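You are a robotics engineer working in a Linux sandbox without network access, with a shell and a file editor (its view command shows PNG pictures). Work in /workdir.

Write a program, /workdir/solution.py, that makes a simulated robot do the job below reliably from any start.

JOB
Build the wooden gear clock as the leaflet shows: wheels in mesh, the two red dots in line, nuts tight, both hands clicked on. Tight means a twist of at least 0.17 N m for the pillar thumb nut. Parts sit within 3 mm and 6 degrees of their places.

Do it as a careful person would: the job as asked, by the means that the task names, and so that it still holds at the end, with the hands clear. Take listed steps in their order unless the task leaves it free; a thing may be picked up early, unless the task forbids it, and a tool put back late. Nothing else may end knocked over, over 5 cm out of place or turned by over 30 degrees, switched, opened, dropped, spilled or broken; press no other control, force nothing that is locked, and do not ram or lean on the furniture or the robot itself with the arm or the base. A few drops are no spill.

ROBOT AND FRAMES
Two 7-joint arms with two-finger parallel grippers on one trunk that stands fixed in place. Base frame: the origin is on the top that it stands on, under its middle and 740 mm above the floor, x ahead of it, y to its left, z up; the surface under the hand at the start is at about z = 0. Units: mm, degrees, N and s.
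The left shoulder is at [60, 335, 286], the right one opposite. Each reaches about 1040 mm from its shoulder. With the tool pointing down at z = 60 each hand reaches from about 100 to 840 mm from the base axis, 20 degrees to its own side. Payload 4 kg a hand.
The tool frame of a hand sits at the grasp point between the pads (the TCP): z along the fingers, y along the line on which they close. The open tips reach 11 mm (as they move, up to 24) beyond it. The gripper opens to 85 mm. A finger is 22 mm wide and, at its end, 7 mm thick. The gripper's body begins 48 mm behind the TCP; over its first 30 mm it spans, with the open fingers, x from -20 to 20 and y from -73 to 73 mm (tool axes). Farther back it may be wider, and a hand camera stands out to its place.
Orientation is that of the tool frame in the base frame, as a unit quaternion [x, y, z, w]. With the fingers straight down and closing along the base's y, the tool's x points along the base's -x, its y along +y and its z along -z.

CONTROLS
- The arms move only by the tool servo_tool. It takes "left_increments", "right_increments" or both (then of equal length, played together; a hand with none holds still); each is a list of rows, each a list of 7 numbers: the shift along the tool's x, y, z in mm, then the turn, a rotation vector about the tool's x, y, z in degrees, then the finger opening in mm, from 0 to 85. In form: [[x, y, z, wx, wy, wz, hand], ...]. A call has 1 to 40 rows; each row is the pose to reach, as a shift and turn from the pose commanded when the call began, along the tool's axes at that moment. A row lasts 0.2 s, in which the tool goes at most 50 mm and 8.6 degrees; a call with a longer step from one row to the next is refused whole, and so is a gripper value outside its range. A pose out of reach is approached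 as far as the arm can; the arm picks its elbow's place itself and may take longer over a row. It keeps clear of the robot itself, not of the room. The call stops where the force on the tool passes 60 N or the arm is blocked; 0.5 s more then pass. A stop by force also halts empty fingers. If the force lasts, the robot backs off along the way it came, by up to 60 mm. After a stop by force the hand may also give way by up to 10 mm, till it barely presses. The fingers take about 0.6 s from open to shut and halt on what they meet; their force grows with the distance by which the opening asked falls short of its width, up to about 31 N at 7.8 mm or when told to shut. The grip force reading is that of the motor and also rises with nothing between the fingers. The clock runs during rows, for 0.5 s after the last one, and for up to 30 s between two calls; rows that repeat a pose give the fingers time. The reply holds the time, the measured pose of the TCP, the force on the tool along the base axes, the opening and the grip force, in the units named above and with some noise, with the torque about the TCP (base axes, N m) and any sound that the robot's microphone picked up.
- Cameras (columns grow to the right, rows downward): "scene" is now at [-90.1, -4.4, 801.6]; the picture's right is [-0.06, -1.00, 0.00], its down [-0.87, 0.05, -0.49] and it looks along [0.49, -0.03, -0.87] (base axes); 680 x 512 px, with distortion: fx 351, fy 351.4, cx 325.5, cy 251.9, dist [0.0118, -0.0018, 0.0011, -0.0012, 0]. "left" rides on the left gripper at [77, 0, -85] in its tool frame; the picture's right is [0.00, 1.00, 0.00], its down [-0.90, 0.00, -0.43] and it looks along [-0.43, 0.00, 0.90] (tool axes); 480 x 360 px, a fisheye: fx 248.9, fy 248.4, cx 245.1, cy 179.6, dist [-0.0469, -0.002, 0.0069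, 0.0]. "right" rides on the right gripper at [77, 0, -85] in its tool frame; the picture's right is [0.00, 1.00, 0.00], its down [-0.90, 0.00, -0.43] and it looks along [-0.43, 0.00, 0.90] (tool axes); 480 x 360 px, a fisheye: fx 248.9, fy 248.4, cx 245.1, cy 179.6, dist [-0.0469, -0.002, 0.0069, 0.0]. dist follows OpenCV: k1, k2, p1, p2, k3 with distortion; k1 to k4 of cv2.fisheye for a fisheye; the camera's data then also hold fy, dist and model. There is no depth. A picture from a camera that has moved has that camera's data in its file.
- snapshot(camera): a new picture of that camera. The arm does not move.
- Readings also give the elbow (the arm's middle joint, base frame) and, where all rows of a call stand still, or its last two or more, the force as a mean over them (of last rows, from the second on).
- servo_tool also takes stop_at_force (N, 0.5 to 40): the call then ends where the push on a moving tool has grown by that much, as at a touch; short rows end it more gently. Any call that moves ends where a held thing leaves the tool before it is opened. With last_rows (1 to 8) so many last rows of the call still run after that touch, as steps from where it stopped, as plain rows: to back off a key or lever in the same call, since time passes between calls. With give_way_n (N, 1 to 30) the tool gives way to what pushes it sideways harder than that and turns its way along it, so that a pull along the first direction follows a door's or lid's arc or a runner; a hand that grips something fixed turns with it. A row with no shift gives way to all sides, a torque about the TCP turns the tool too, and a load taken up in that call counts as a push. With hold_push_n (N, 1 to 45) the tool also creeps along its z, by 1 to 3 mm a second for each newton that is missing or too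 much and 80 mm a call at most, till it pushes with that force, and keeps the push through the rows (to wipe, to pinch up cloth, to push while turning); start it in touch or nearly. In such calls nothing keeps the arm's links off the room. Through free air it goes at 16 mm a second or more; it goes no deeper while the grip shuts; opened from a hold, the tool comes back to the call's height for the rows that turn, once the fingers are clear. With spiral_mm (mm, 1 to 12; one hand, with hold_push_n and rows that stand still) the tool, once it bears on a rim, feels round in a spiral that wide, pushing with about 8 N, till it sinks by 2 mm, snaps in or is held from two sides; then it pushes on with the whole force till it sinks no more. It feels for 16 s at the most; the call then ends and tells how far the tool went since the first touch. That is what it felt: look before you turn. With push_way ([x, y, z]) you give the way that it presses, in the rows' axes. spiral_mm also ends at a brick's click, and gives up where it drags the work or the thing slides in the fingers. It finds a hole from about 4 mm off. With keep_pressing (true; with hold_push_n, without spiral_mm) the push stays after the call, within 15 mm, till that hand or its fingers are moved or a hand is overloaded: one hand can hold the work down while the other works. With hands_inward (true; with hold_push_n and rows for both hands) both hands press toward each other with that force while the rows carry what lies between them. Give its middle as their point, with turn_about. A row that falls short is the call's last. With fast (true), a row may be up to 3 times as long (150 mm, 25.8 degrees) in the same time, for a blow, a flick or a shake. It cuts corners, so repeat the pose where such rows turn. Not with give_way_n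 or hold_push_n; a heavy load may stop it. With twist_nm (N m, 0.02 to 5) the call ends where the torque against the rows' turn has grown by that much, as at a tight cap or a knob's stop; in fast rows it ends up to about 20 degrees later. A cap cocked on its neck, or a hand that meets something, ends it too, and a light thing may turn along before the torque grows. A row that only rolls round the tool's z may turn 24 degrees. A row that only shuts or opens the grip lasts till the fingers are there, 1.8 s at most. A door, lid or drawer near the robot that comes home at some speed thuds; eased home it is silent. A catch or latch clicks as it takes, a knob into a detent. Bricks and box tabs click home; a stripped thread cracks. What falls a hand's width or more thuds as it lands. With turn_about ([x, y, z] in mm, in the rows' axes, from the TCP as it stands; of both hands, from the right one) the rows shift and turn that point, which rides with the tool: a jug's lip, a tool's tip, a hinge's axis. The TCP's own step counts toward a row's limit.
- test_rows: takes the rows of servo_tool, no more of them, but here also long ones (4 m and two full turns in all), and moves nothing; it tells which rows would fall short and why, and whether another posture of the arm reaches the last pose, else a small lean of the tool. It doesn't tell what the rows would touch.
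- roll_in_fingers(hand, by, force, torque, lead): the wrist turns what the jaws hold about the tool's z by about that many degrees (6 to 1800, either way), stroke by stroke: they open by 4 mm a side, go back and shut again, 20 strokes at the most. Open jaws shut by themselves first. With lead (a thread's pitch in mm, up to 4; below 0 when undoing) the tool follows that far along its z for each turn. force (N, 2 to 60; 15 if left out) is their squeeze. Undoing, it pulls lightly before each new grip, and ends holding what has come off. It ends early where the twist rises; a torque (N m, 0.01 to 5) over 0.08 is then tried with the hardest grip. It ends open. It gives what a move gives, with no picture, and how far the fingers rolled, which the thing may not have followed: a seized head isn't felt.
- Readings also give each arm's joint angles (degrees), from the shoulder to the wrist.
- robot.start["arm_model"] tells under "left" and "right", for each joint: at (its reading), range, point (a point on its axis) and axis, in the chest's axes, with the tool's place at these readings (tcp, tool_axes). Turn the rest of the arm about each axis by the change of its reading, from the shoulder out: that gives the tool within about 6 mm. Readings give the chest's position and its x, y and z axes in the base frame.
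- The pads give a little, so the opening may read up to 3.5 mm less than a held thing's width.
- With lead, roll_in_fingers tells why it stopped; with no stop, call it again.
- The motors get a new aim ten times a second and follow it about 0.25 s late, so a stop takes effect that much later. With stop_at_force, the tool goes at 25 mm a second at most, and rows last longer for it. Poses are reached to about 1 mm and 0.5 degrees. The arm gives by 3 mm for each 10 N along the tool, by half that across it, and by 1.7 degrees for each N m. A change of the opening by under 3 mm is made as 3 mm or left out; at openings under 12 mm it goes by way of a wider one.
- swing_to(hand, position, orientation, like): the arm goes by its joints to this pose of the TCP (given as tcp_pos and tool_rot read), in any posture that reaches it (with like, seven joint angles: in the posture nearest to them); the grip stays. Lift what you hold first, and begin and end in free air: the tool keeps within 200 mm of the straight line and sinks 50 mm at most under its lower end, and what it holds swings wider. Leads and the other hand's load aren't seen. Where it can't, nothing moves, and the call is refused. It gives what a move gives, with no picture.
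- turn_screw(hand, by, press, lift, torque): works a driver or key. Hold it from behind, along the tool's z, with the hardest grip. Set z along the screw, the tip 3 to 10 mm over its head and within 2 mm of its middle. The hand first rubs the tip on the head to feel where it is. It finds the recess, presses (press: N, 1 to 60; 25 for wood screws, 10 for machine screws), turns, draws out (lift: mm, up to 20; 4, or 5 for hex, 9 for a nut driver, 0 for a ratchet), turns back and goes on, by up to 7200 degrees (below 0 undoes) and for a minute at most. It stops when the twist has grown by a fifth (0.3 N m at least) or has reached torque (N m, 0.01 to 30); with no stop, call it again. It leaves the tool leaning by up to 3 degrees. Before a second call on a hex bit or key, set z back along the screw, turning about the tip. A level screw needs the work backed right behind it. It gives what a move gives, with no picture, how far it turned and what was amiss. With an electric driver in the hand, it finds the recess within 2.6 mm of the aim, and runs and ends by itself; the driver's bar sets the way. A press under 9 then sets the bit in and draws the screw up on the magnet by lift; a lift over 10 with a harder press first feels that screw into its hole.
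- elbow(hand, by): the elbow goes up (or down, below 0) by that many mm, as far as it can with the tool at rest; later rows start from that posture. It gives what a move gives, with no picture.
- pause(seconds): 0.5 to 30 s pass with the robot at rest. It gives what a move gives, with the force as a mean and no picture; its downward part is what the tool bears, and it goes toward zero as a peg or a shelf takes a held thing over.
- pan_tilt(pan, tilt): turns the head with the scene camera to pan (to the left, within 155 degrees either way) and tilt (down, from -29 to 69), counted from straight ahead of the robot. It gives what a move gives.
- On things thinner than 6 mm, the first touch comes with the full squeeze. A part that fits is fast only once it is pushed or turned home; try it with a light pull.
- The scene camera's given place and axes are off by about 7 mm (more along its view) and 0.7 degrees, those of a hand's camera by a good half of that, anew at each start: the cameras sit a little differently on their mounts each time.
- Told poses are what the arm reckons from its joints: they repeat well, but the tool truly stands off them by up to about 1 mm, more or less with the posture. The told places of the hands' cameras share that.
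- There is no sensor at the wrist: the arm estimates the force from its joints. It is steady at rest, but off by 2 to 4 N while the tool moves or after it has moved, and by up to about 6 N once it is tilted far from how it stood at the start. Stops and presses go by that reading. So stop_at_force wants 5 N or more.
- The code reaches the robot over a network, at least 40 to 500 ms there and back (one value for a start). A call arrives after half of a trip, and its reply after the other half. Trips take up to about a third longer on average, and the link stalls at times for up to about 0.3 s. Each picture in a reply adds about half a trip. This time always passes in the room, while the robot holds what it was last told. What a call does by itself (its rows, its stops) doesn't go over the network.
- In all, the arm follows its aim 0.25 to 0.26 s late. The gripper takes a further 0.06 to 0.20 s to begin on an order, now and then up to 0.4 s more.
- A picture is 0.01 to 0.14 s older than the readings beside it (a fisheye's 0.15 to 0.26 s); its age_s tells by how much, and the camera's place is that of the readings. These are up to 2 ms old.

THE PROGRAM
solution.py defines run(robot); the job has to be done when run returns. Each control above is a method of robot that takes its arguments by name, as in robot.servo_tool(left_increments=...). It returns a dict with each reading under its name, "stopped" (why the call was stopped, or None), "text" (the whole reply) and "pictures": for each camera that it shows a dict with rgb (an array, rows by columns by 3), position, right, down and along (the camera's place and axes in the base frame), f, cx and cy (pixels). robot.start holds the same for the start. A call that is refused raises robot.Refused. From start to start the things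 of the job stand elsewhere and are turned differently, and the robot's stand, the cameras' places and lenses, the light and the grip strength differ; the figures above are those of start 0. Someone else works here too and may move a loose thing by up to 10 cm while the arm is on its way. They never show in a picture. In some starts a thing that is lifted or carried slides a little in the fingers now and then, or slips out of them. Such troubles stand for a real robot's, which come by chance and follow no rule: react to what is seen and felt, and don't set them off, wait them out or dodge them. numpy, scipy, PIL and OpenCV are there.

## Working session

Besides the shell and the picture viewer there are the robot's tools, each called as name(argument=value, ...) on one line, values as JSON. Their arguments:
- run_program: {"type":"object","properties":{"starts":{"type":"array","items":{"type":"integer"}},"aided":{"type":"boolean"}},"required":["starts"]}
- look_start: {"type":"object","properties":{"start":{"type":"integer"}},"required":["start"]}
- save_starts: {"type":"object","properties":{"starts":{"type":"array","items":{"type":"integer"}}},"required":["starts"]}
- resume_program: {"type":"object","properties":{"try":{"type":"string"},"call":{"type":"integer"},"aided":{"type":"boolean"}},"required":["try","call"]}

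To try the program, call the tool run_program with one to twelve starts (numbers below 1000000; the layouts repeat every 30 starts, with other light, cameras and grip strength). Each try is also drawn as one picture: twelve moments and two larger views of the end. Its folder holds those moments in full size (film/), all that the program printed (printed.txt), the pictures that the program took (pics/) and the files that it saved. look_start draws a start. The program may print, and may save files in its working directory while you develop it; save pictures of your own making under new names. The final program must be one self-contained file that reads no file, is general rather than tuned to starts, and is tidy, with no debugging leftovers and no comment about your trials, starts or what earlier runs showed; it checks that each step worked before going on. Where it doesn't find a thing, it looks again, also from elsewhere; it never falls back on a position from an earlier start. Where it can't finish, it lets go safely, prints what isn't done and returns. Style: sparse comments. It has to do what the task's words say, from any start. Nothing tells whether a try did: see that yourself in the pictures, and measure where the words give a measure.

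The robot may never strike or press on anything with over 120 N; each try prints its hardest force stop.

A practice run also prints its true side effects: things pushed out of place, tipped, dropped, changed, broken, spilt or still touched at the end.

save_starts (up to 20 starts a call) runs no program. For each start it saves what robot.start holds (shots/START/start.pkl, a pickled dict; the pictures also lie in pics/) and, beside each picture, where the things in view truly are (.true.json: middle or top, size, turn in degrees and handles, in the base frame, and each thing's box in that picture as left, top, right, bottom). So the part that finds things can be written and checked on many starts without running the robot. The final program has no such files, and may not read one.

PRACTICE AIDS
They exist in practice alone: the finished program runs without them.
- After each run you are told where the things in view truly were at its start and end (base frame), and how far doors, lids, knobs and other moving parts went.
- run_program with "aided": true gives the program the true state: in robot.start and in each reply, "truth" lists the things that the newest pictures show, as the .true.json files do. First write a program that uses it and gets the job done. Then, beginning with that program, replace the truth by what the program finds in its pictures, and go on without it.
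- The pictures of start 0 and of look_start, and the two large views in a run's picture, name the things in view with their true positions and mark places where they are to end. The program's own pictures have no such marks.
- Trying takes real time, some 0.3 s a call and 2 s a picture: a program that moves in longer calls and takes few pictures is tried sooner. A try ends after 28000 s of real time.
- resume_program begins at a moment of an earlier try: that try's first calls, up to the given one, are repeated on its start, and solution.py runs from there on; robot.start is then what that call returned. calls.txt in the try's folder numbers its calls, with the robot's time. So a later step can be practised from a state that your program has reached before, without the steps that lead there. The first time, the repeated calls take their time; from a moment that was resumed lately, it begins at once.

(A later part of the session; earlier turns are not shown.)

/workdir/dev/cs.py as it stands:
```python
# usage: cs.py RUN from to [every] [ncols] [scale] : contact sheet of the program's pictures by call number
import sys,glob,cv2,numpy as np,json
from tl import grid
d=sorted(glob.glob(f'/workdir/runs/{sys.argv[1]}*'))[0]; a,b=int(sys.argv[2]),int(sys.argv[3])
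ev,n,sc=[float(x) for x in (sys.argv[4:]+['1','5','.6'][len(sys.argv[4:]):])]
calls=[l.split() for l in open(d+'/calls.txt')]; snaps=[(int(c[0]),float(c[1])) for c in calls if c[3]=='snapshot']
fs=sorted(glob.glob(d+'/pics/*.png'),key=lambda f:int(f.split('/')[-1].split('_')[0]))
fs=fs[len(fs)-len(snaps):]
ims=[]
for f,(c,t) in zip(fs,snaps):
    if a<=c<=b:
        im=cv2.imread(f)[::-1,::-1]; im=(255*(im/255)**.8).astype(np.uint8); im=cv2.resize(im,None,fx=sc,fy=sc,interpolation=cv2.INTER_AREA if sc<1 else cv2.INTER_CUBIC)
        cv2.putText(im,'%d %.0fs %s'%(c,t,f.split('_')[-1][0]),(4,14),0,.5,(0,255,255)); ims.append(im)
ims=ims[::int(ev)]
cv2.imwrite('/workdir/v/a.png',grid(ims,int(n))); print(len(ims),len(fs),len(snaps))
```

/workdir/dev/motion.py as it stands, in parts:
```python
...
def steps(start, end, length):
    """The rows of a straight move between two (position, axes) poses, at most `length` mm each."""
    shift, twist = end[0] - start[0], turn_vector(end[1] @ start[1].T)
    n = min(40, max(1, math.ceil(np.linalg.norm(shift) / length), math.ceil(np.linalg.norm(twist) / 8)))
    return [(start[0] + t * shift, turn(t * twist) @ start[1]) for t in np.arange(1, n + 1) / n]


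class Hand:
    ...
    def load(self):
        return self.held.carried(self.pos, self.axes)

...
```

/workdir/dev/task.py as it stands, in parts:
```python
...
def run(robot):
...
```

View /workdir/v/s244.png

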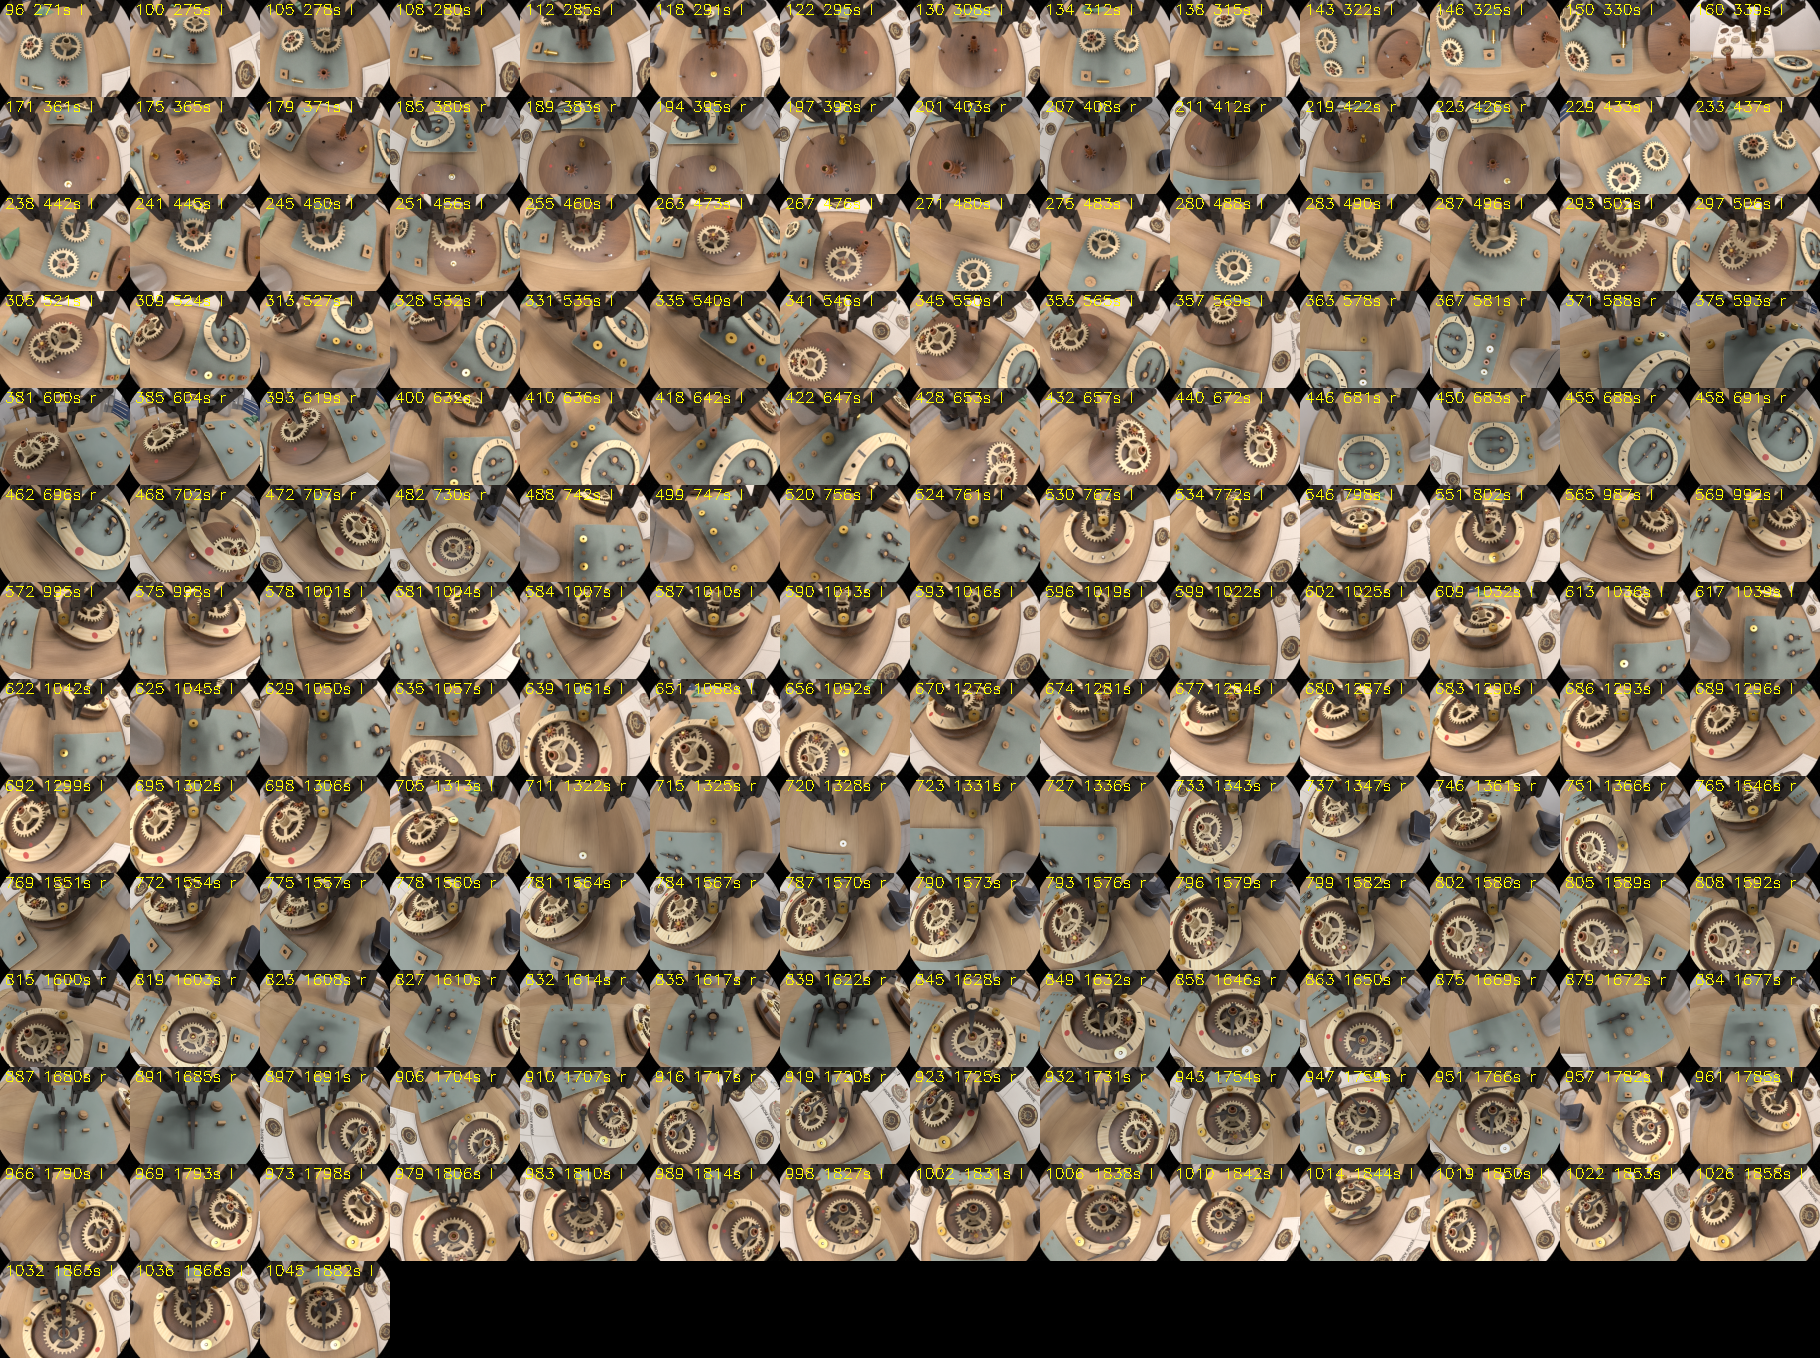

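View /workdir/v/s240.png

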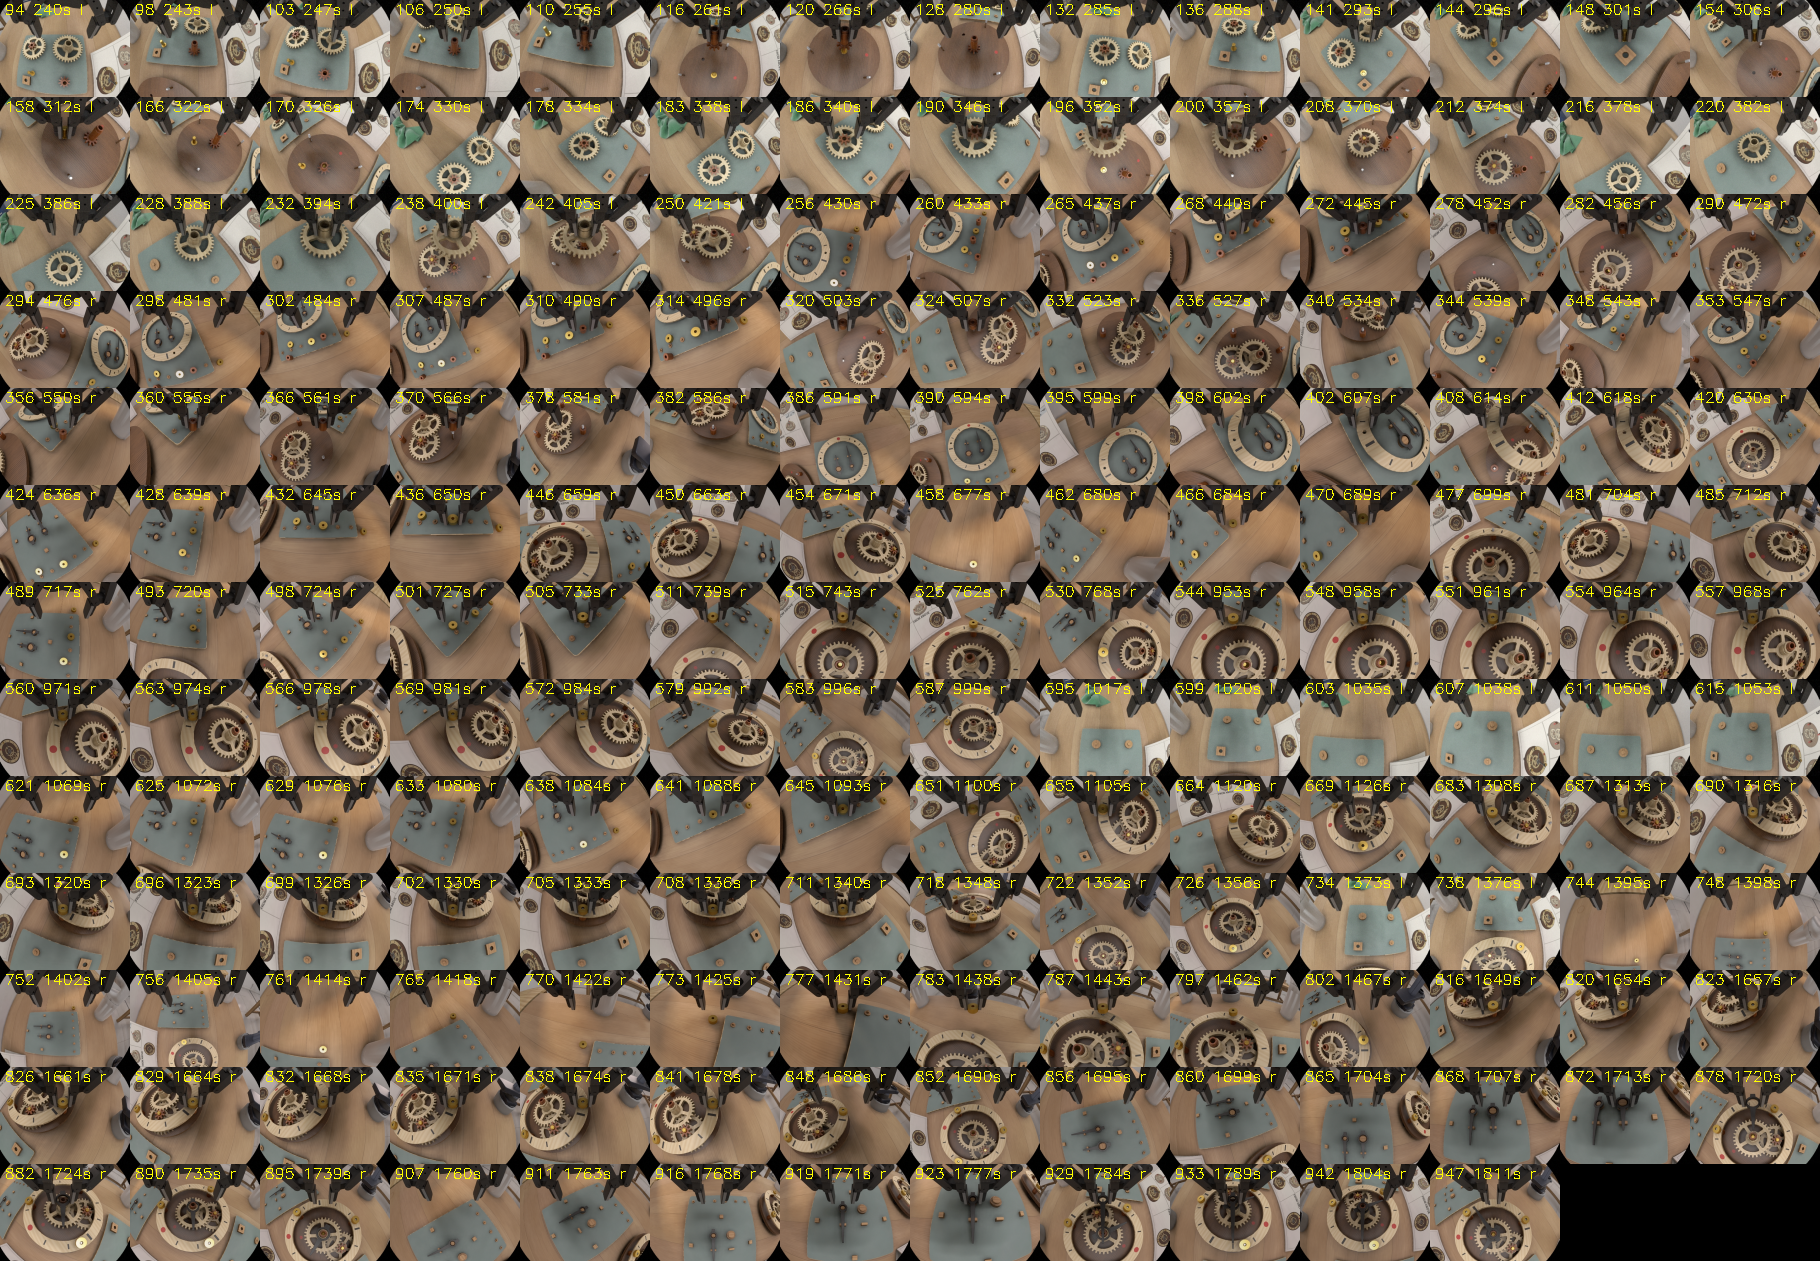

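```bash
cd /workdir/dev; python3 - <<'EOF'
import subprocess,cv2,numpy as np
ims=[]
for a in (['052_start240','428','505','1','8','.45'],['052_start244','891','1045','1','8','.45']):
    subprocess.run(['python3','cs.py',*a]); ims.append(cv2.imread('/workdir/v/a.png'))
cv2.imwrite('/workdir/v/z.png',np.vstack(ims))
# a grip = travel, look, descend, close, look: two servo calls between two pictures, the second picture ~35 mm lower along the tool
import json,glob
for r in '051_start234 051_start235 051_start236 051_start237 051_start238 051_start239 052_start240 052_start241 052_start242 052_start243 052_start244 052_start245'.split():
    d='/workdir/runs/'+r
    calls=[l.split() for l in open(d+'/calls.txt')]; snaps=[int(c[0]) for c in calls if c[3]=='snapshot']
    fs=sorted(glob.glob(d+'/pics/*.json'),key=lambda f:int(f.split('/')[-1].split('_')[0])); fs=fs[len(fs)-len(snaps):]
    J=[json.load(open(f)) for f in fs]; out=[]
    for i in range(1,len(J)):
        dv=np.subtract(J[i]['position'],J[i-1]['position'])
        if snaps[i]-snaps[i-1]==4 and 28<np.linalg.norm(dv)<44 and dv[2]<-10 and np.dot(J[i]['along'],J[i-1]['along'])>.999:
            z=-.43*np.array(J[i]['down'])+.9*np.array(J[i]['along']); x=-.9*np.array(J[i]['down'])-.43*np.array(J[i]['along'])
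            p=np.array(J[i]['position'])-77*x+85*z
            out.append('%d:(%d,%d,%d)'%(snaps[i],*p))
    print(r[-3:],len(out),' '.join(out))
EOF
```

```text
18 198 198
30 203 203
234 18 111:(403,187,64) 149:(360,208,48) 191:(286,291,54) 233:(409,296,54) 273:(247,-254,47) 319:(247,-174,47) 367:(248,-335,47) 405:(449,-354,38) 443:(247,-214,42) 478:(247,-294,43) 572:(266,-449,26) 686:(234,-211,40) 719:(419,14,85) 779:(245,-23,87) 811:(301,-84,89) 844:(419,15,86) 951:(366,-247,43) 1001:(366,-299,43)
235 14 111:(342,103,65) 149:(226,144,47) 187:(240,224,54) 229:(362,213,55) 269:(197,-276,47) 279:(149,-27,106) 315:(197,-434,47) 357:(197,-354,47) 367:(305,-63,105) 403:(376,-464,39) 438:(197,-393,44) 537:(196,-315,41) 547:(166,-186,100) 643:(144,-438,26)
236 13 110:(393,187,64) 150:(311,201,49) 192:(277,293,54) 234:(399,297,55) 274:(234,-338,47) 316:(232,-259,47) 358:(231,-179,47) 400:(433,-196,38) 438:(232,-219,42) 545:(244,-449,27) 638:(233,-299,43) 737:(357,-251,42) 788:(356,-303,42)
237 13 110:(407,124,65) 148:(278,136,47) 190:(290,229,53) 232:(412,235,54) 272:(247,-385,46) 310:(248,-225,46) 344:(233,-301,43) 382:(449,-405,38) 420:(247,-345,43) 528:(247,-266,43) 672:(165,-466,28) 774:(371,-299,43) 823:(371,-352,42)
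238 13 111:(398,90,65) 149:(334,105,48) 191:(291,206,52) 233:(413,200,55) 273:(247,-355,48) 311:(247,-433,47) 353:(248,-275,47) 391:(314,-350,39) 429:(248,-394,42) 530:(247,-315,43) 627:(332,-515,26) 735:(370,-349,42) 787:(370,-400,43)
239 13 118:(395,187,65) 156:(309,178,48) 198:(288,303,53) 240:(410,296,55) 280:(241,-338,48) 322:(244,-259,47) 364:(246,-179,46) 410:(442,-364,38) 448:(245,-219,43) 553:(242,-300,43) 660:(220,-386,38) 768:(368,-256,42) 817:(366,-308,42)
240 15 110:(392,237,65) 148:(290,256,49) 190:(281,348,54) 232:(403,347,55) 272:(246,-204,46) 314:(246,-284,48) 360:(219,-155,43) 402:(449,-144,38) 436:(247,-244,41) 470:(236,-372,27) 505:(263,-169,37) 645:(246,-244,43) 777:(236,-372,26) 872:(370,-198,42) 923:(371,-250,42)
241 14 111:(388,193,64) 150:(243,249,52) 192:(293,318,53) 234:(413,299,54) 270:(247,-254,46) 316:(247,-174,44) 363:(247,-335,47) 403:(313,-299,39) 441:(248,-215,41) 545:(247,-295,43) 646:(220,-426,28) 677:(409,-4,86) 785:(371,-248,43) 837:(372,-301,42)
242 13 118:(350,307,64) 157:(306,301,50) 195:(225,402,55) 237:(346,416,56) 277:(179,-75,45) 323:(188,-235,48) 362:(183,-155,46) 400:(401,-96,39) 438:(227,-345,28) 533:(181,-114,39) 633:(185,-195,42) 739:(306,-141,43) 789:(309,-193,42)
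243 13 118:(399,167,63) 158:(359,168,48) 201:(288,278,54) 243:(410,277,55) 279:(231,-334,43) 317:(248,-174,44) 363:(228,-253,43) 401:(450,-194,38) 439:(247,-214,41) 540:(239,-428,27) 642:(271,-297,39) 748:(371,-248,41) 799:(370,-300,42)
244 18 112:(343,138,64) 150:(288,112,39) 201:(241,-118,66) 245:(230,247,54) 287:(353,247,54) 335:(178,-226,44) 375:(182,-383,47) 385:(304,40,105) 422:(180,-306,46) 462:(401,-386,39) 524:(181,-347,44) 629:(179,-266,41) 727:(178,-481,27) 839:(303,-296,43) 891:(303,-349,45) 923:(357,-73,84) 973:(196,-93,84) 1026:(356,-76,84)
245 13 118:(388,130,64) 156:(343,142,48) 198:(277,242,53) 240:(398,239,55) 276:(265,-379,42) 310:(249,-224,46) 349:(220,-391,44) 389:(315,-349,39) 429:(248,-344,43) 521:(248,-264,42) 617:(204,-499,25) 733:(372,-298,41) 782:(373,-351,43)
```

View /workdir/v/z.png

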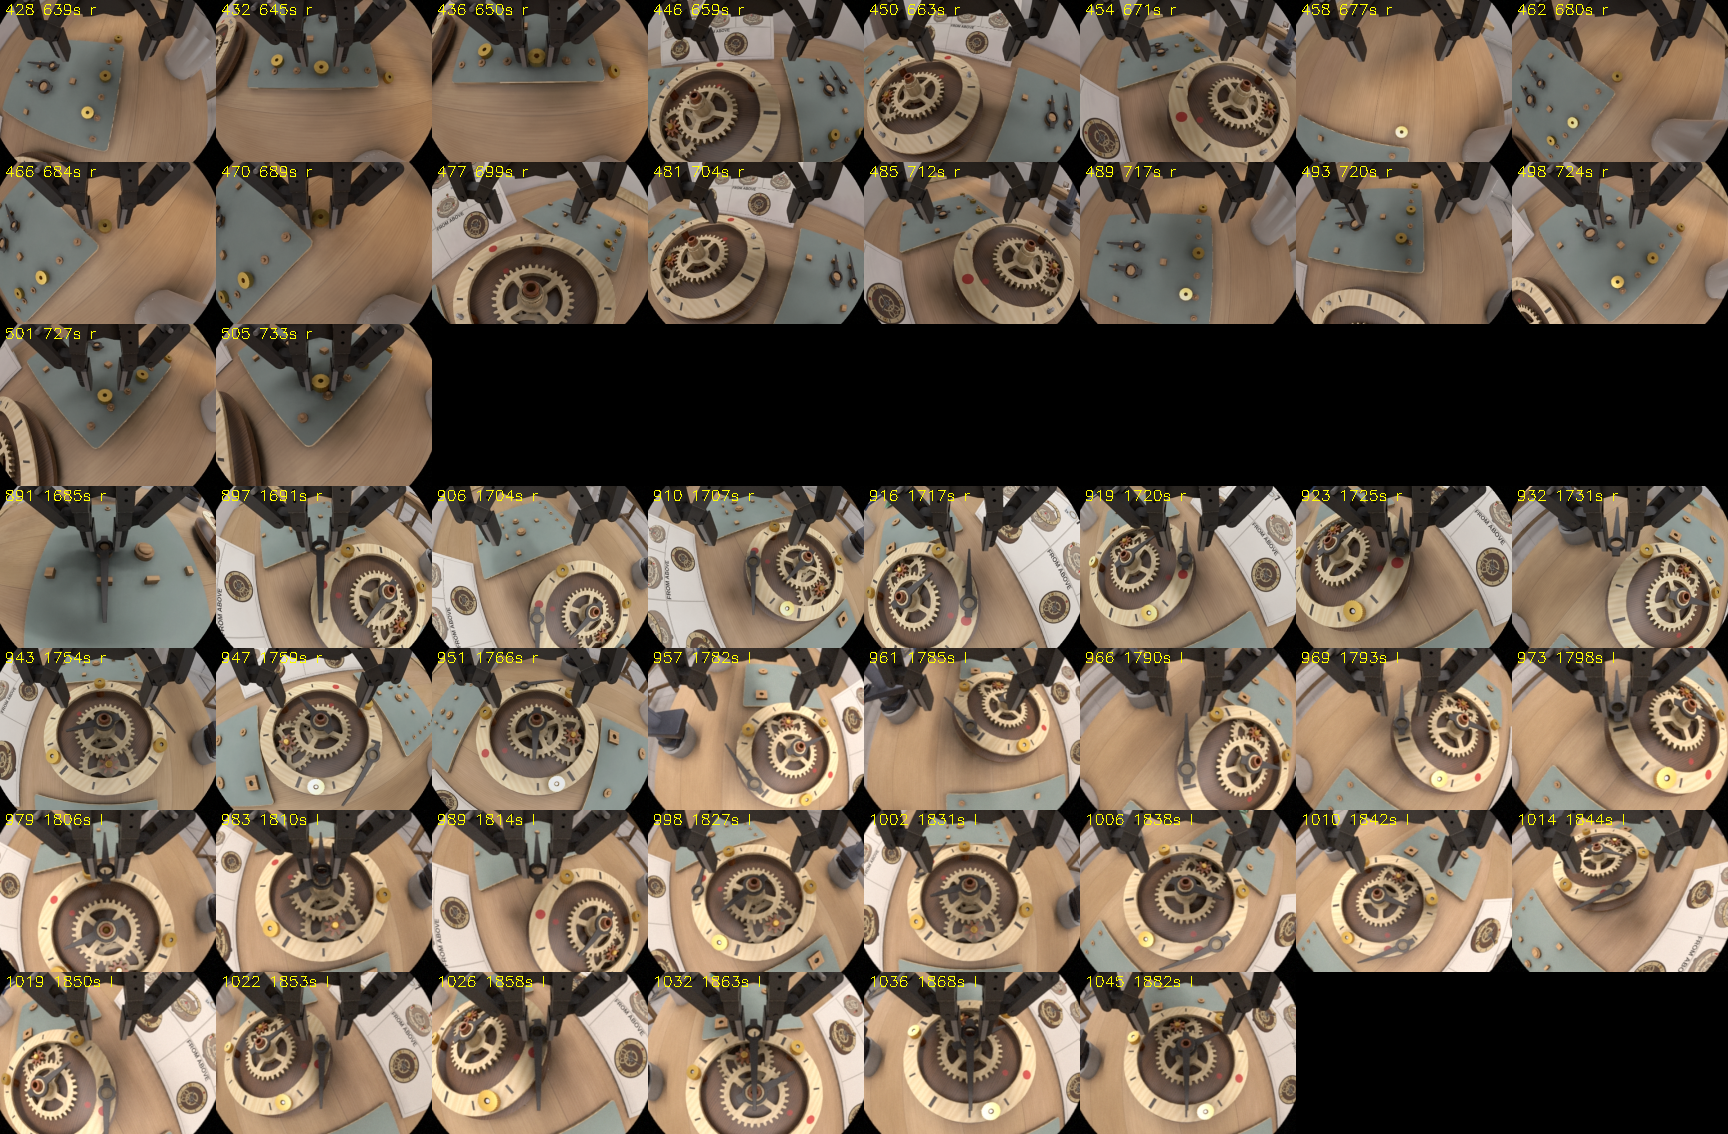

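```bash
cd /workdir/runs; f(){ sed -n "$2,$3p" $1/calls.txt | awk '{printf "%s:%s:%s  ", $1,$2,substr($4,1,5)} END{print ""}'; }; f 052_start240 433 446; f 052_start240 467 478; f 052_start240 502 512; echo; f 051_start234 440 458; cd ../dev; python3 - <<'EOF'
import subprocess,cv2,numpy as np
ims=[]
for a in (['051_start234','438','480','1','8','.45'],['051_start234','676','860','2','8','.45']):
    subprocess.run(['python3','cs.py',*a]); ims.append(cv2.imread('/workdir/v/a.png'))
cv2.imwrite('/workdir/v/z.png',np.vstack(ims))
EOF
cd /workdir; grep -n "#" solution.py | grep -v -- "-----" | cut -c1-150; cmp solution.py runs/052_start240/solution.py && echo unchanged
```

```text
433:647.4:servo  434:648.5:servo  435:649.6:pause  436:649.8:snaps  437:651.7:servo  438:651.9:test_  439:652.1:test_  440:653.4:servo  441:654.7:servo  442:655.6:servo  443:655.8:test_  444:657.9:servo  445:659.1:pause  446:659.3:snaps  
467:686.6:servo  468:687.7:servo  469:688.9:pause  470:689.1:snaps  471:691.1:servo  472:692.2:servo  473:694.3:servo  474:694.5:test_  475:697.7:servo  476:698.9:pause  477:699.1:snaps  478:700.2:test_  
502:730.0:servo  503:731.3:servo  504:732.5:pause  505:732.7:snaps  506:734.5:servo  507:734.7:test_  508:734.9:test_  509:737.2:servo  510:738.4:pause  511:738.6:snaps  512:740.7:servo  

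440:606.9:servo  441:608.1:servo  442:609.2:pause  443:609.2:snaps  444:611.4:servo  445:612.3:servo  446:614.1:servo  447:614.2:test_  448:616.1:servo  449:617.1:pause  450:617.2:snaps  451:618.1:test_  452:619.1:servo  453:620.2:pause  454:620.3:snaps  455:621.1:test_  456:625.9:servo  457:627.0:pause  458:627.1:snaps  
10 215 215
18 215 215
96:    rims: list          # (radius, z) of the round edges about its axis
97:    marks: list = ()    # the edges that show how it is turned
98:    period: float = 0.  # the turn after which the marks repeat
99:    skin: list = ()     # (material, radius, z) of bands on its surface
100:    floors: tuple = ()  # heights at which it may rest
101:    grip: tuple = ()    # the width between the pads and the lowest that the finger tips may go
102:    tint: tuple = ()    # for a part that may lie on its side: weights of log red, green and blue that make it stand out
103:    dot: tuple = ()     # the middle of its red dot
119:    oriented: bool = False  # where both ends look alike: whether it is known which is the top
120:    grounded: bool = False  # whether its height is known from what it lies on
224:# Ranges of log(red / green), log(green / blue) and log brightness against the picture's median.
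998:SPARE = 10.  # how much wider than a part the fingers open
1006:    width: float = 0.  # between the pads
1071:        # The corner of the pads that is nearest to the foot goes down to `lowest`.
1161:    depth: float = 0.   # how far it slides from the first touch to its seat; 0 for a mere rest
1162:    period: float = 0.  # the turn after which it fits again; 0 if it fits anyhow
1163:    mate: Shape = None  # the pinion that it has to mesh with
1183:THREAD = 6 * 360.  # how far a nut turns from the tip of its stud till it meets the ring
1234:        self.origins = {}    # where each kind of part was first taken from
1237:        self.barred = []     # the hands that have found no way to the part where it lies
1238:        self.misses = 0      # tries in a row at gripping it
1239:        self.drags = []      # the headings along which it has been dragged
1243:        self.jammed = False  # whether the pointer has been pressed in vain where it sits
1244:        self.wound = False   # whether the nut has been turned since it was put on its stud
1340:                    self.robot.pause(seconds=.5)  # keeps the link from falling silent during a long search
1692:        # A nut that seems a little high may have caught on its thread, and pulling it off would lift the clock.
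1779:                # A nut that has slid down its stud unturned, or never tightens there, is upside down.
1867:            # A sudden jump of the jaws is a loose nut skipping round, not a tight one prying them.
unchanged
```

View /workdir/v/z.png

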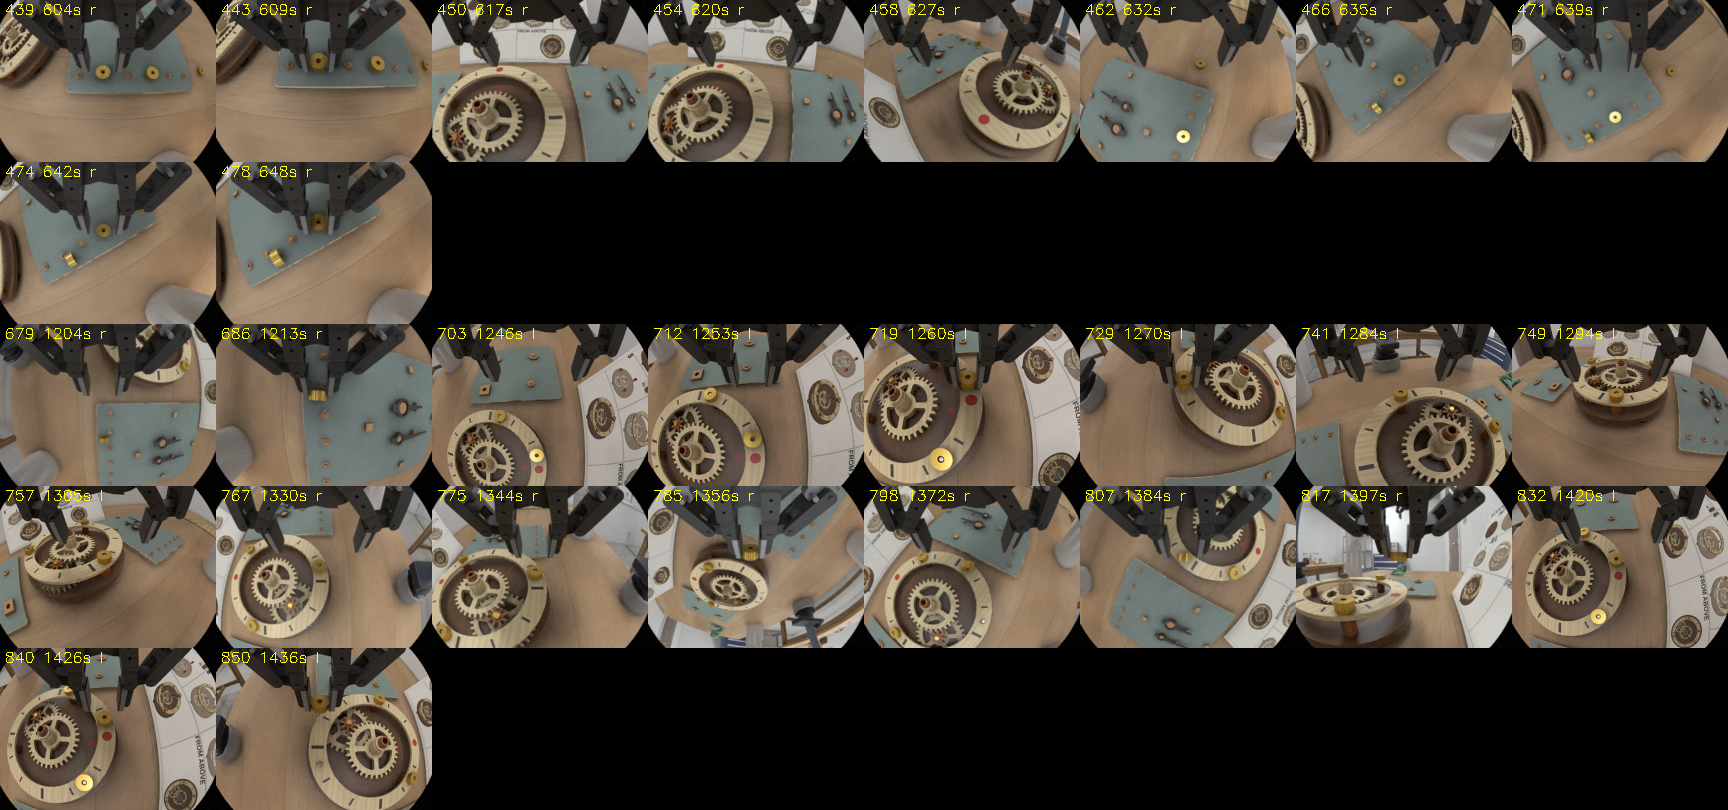

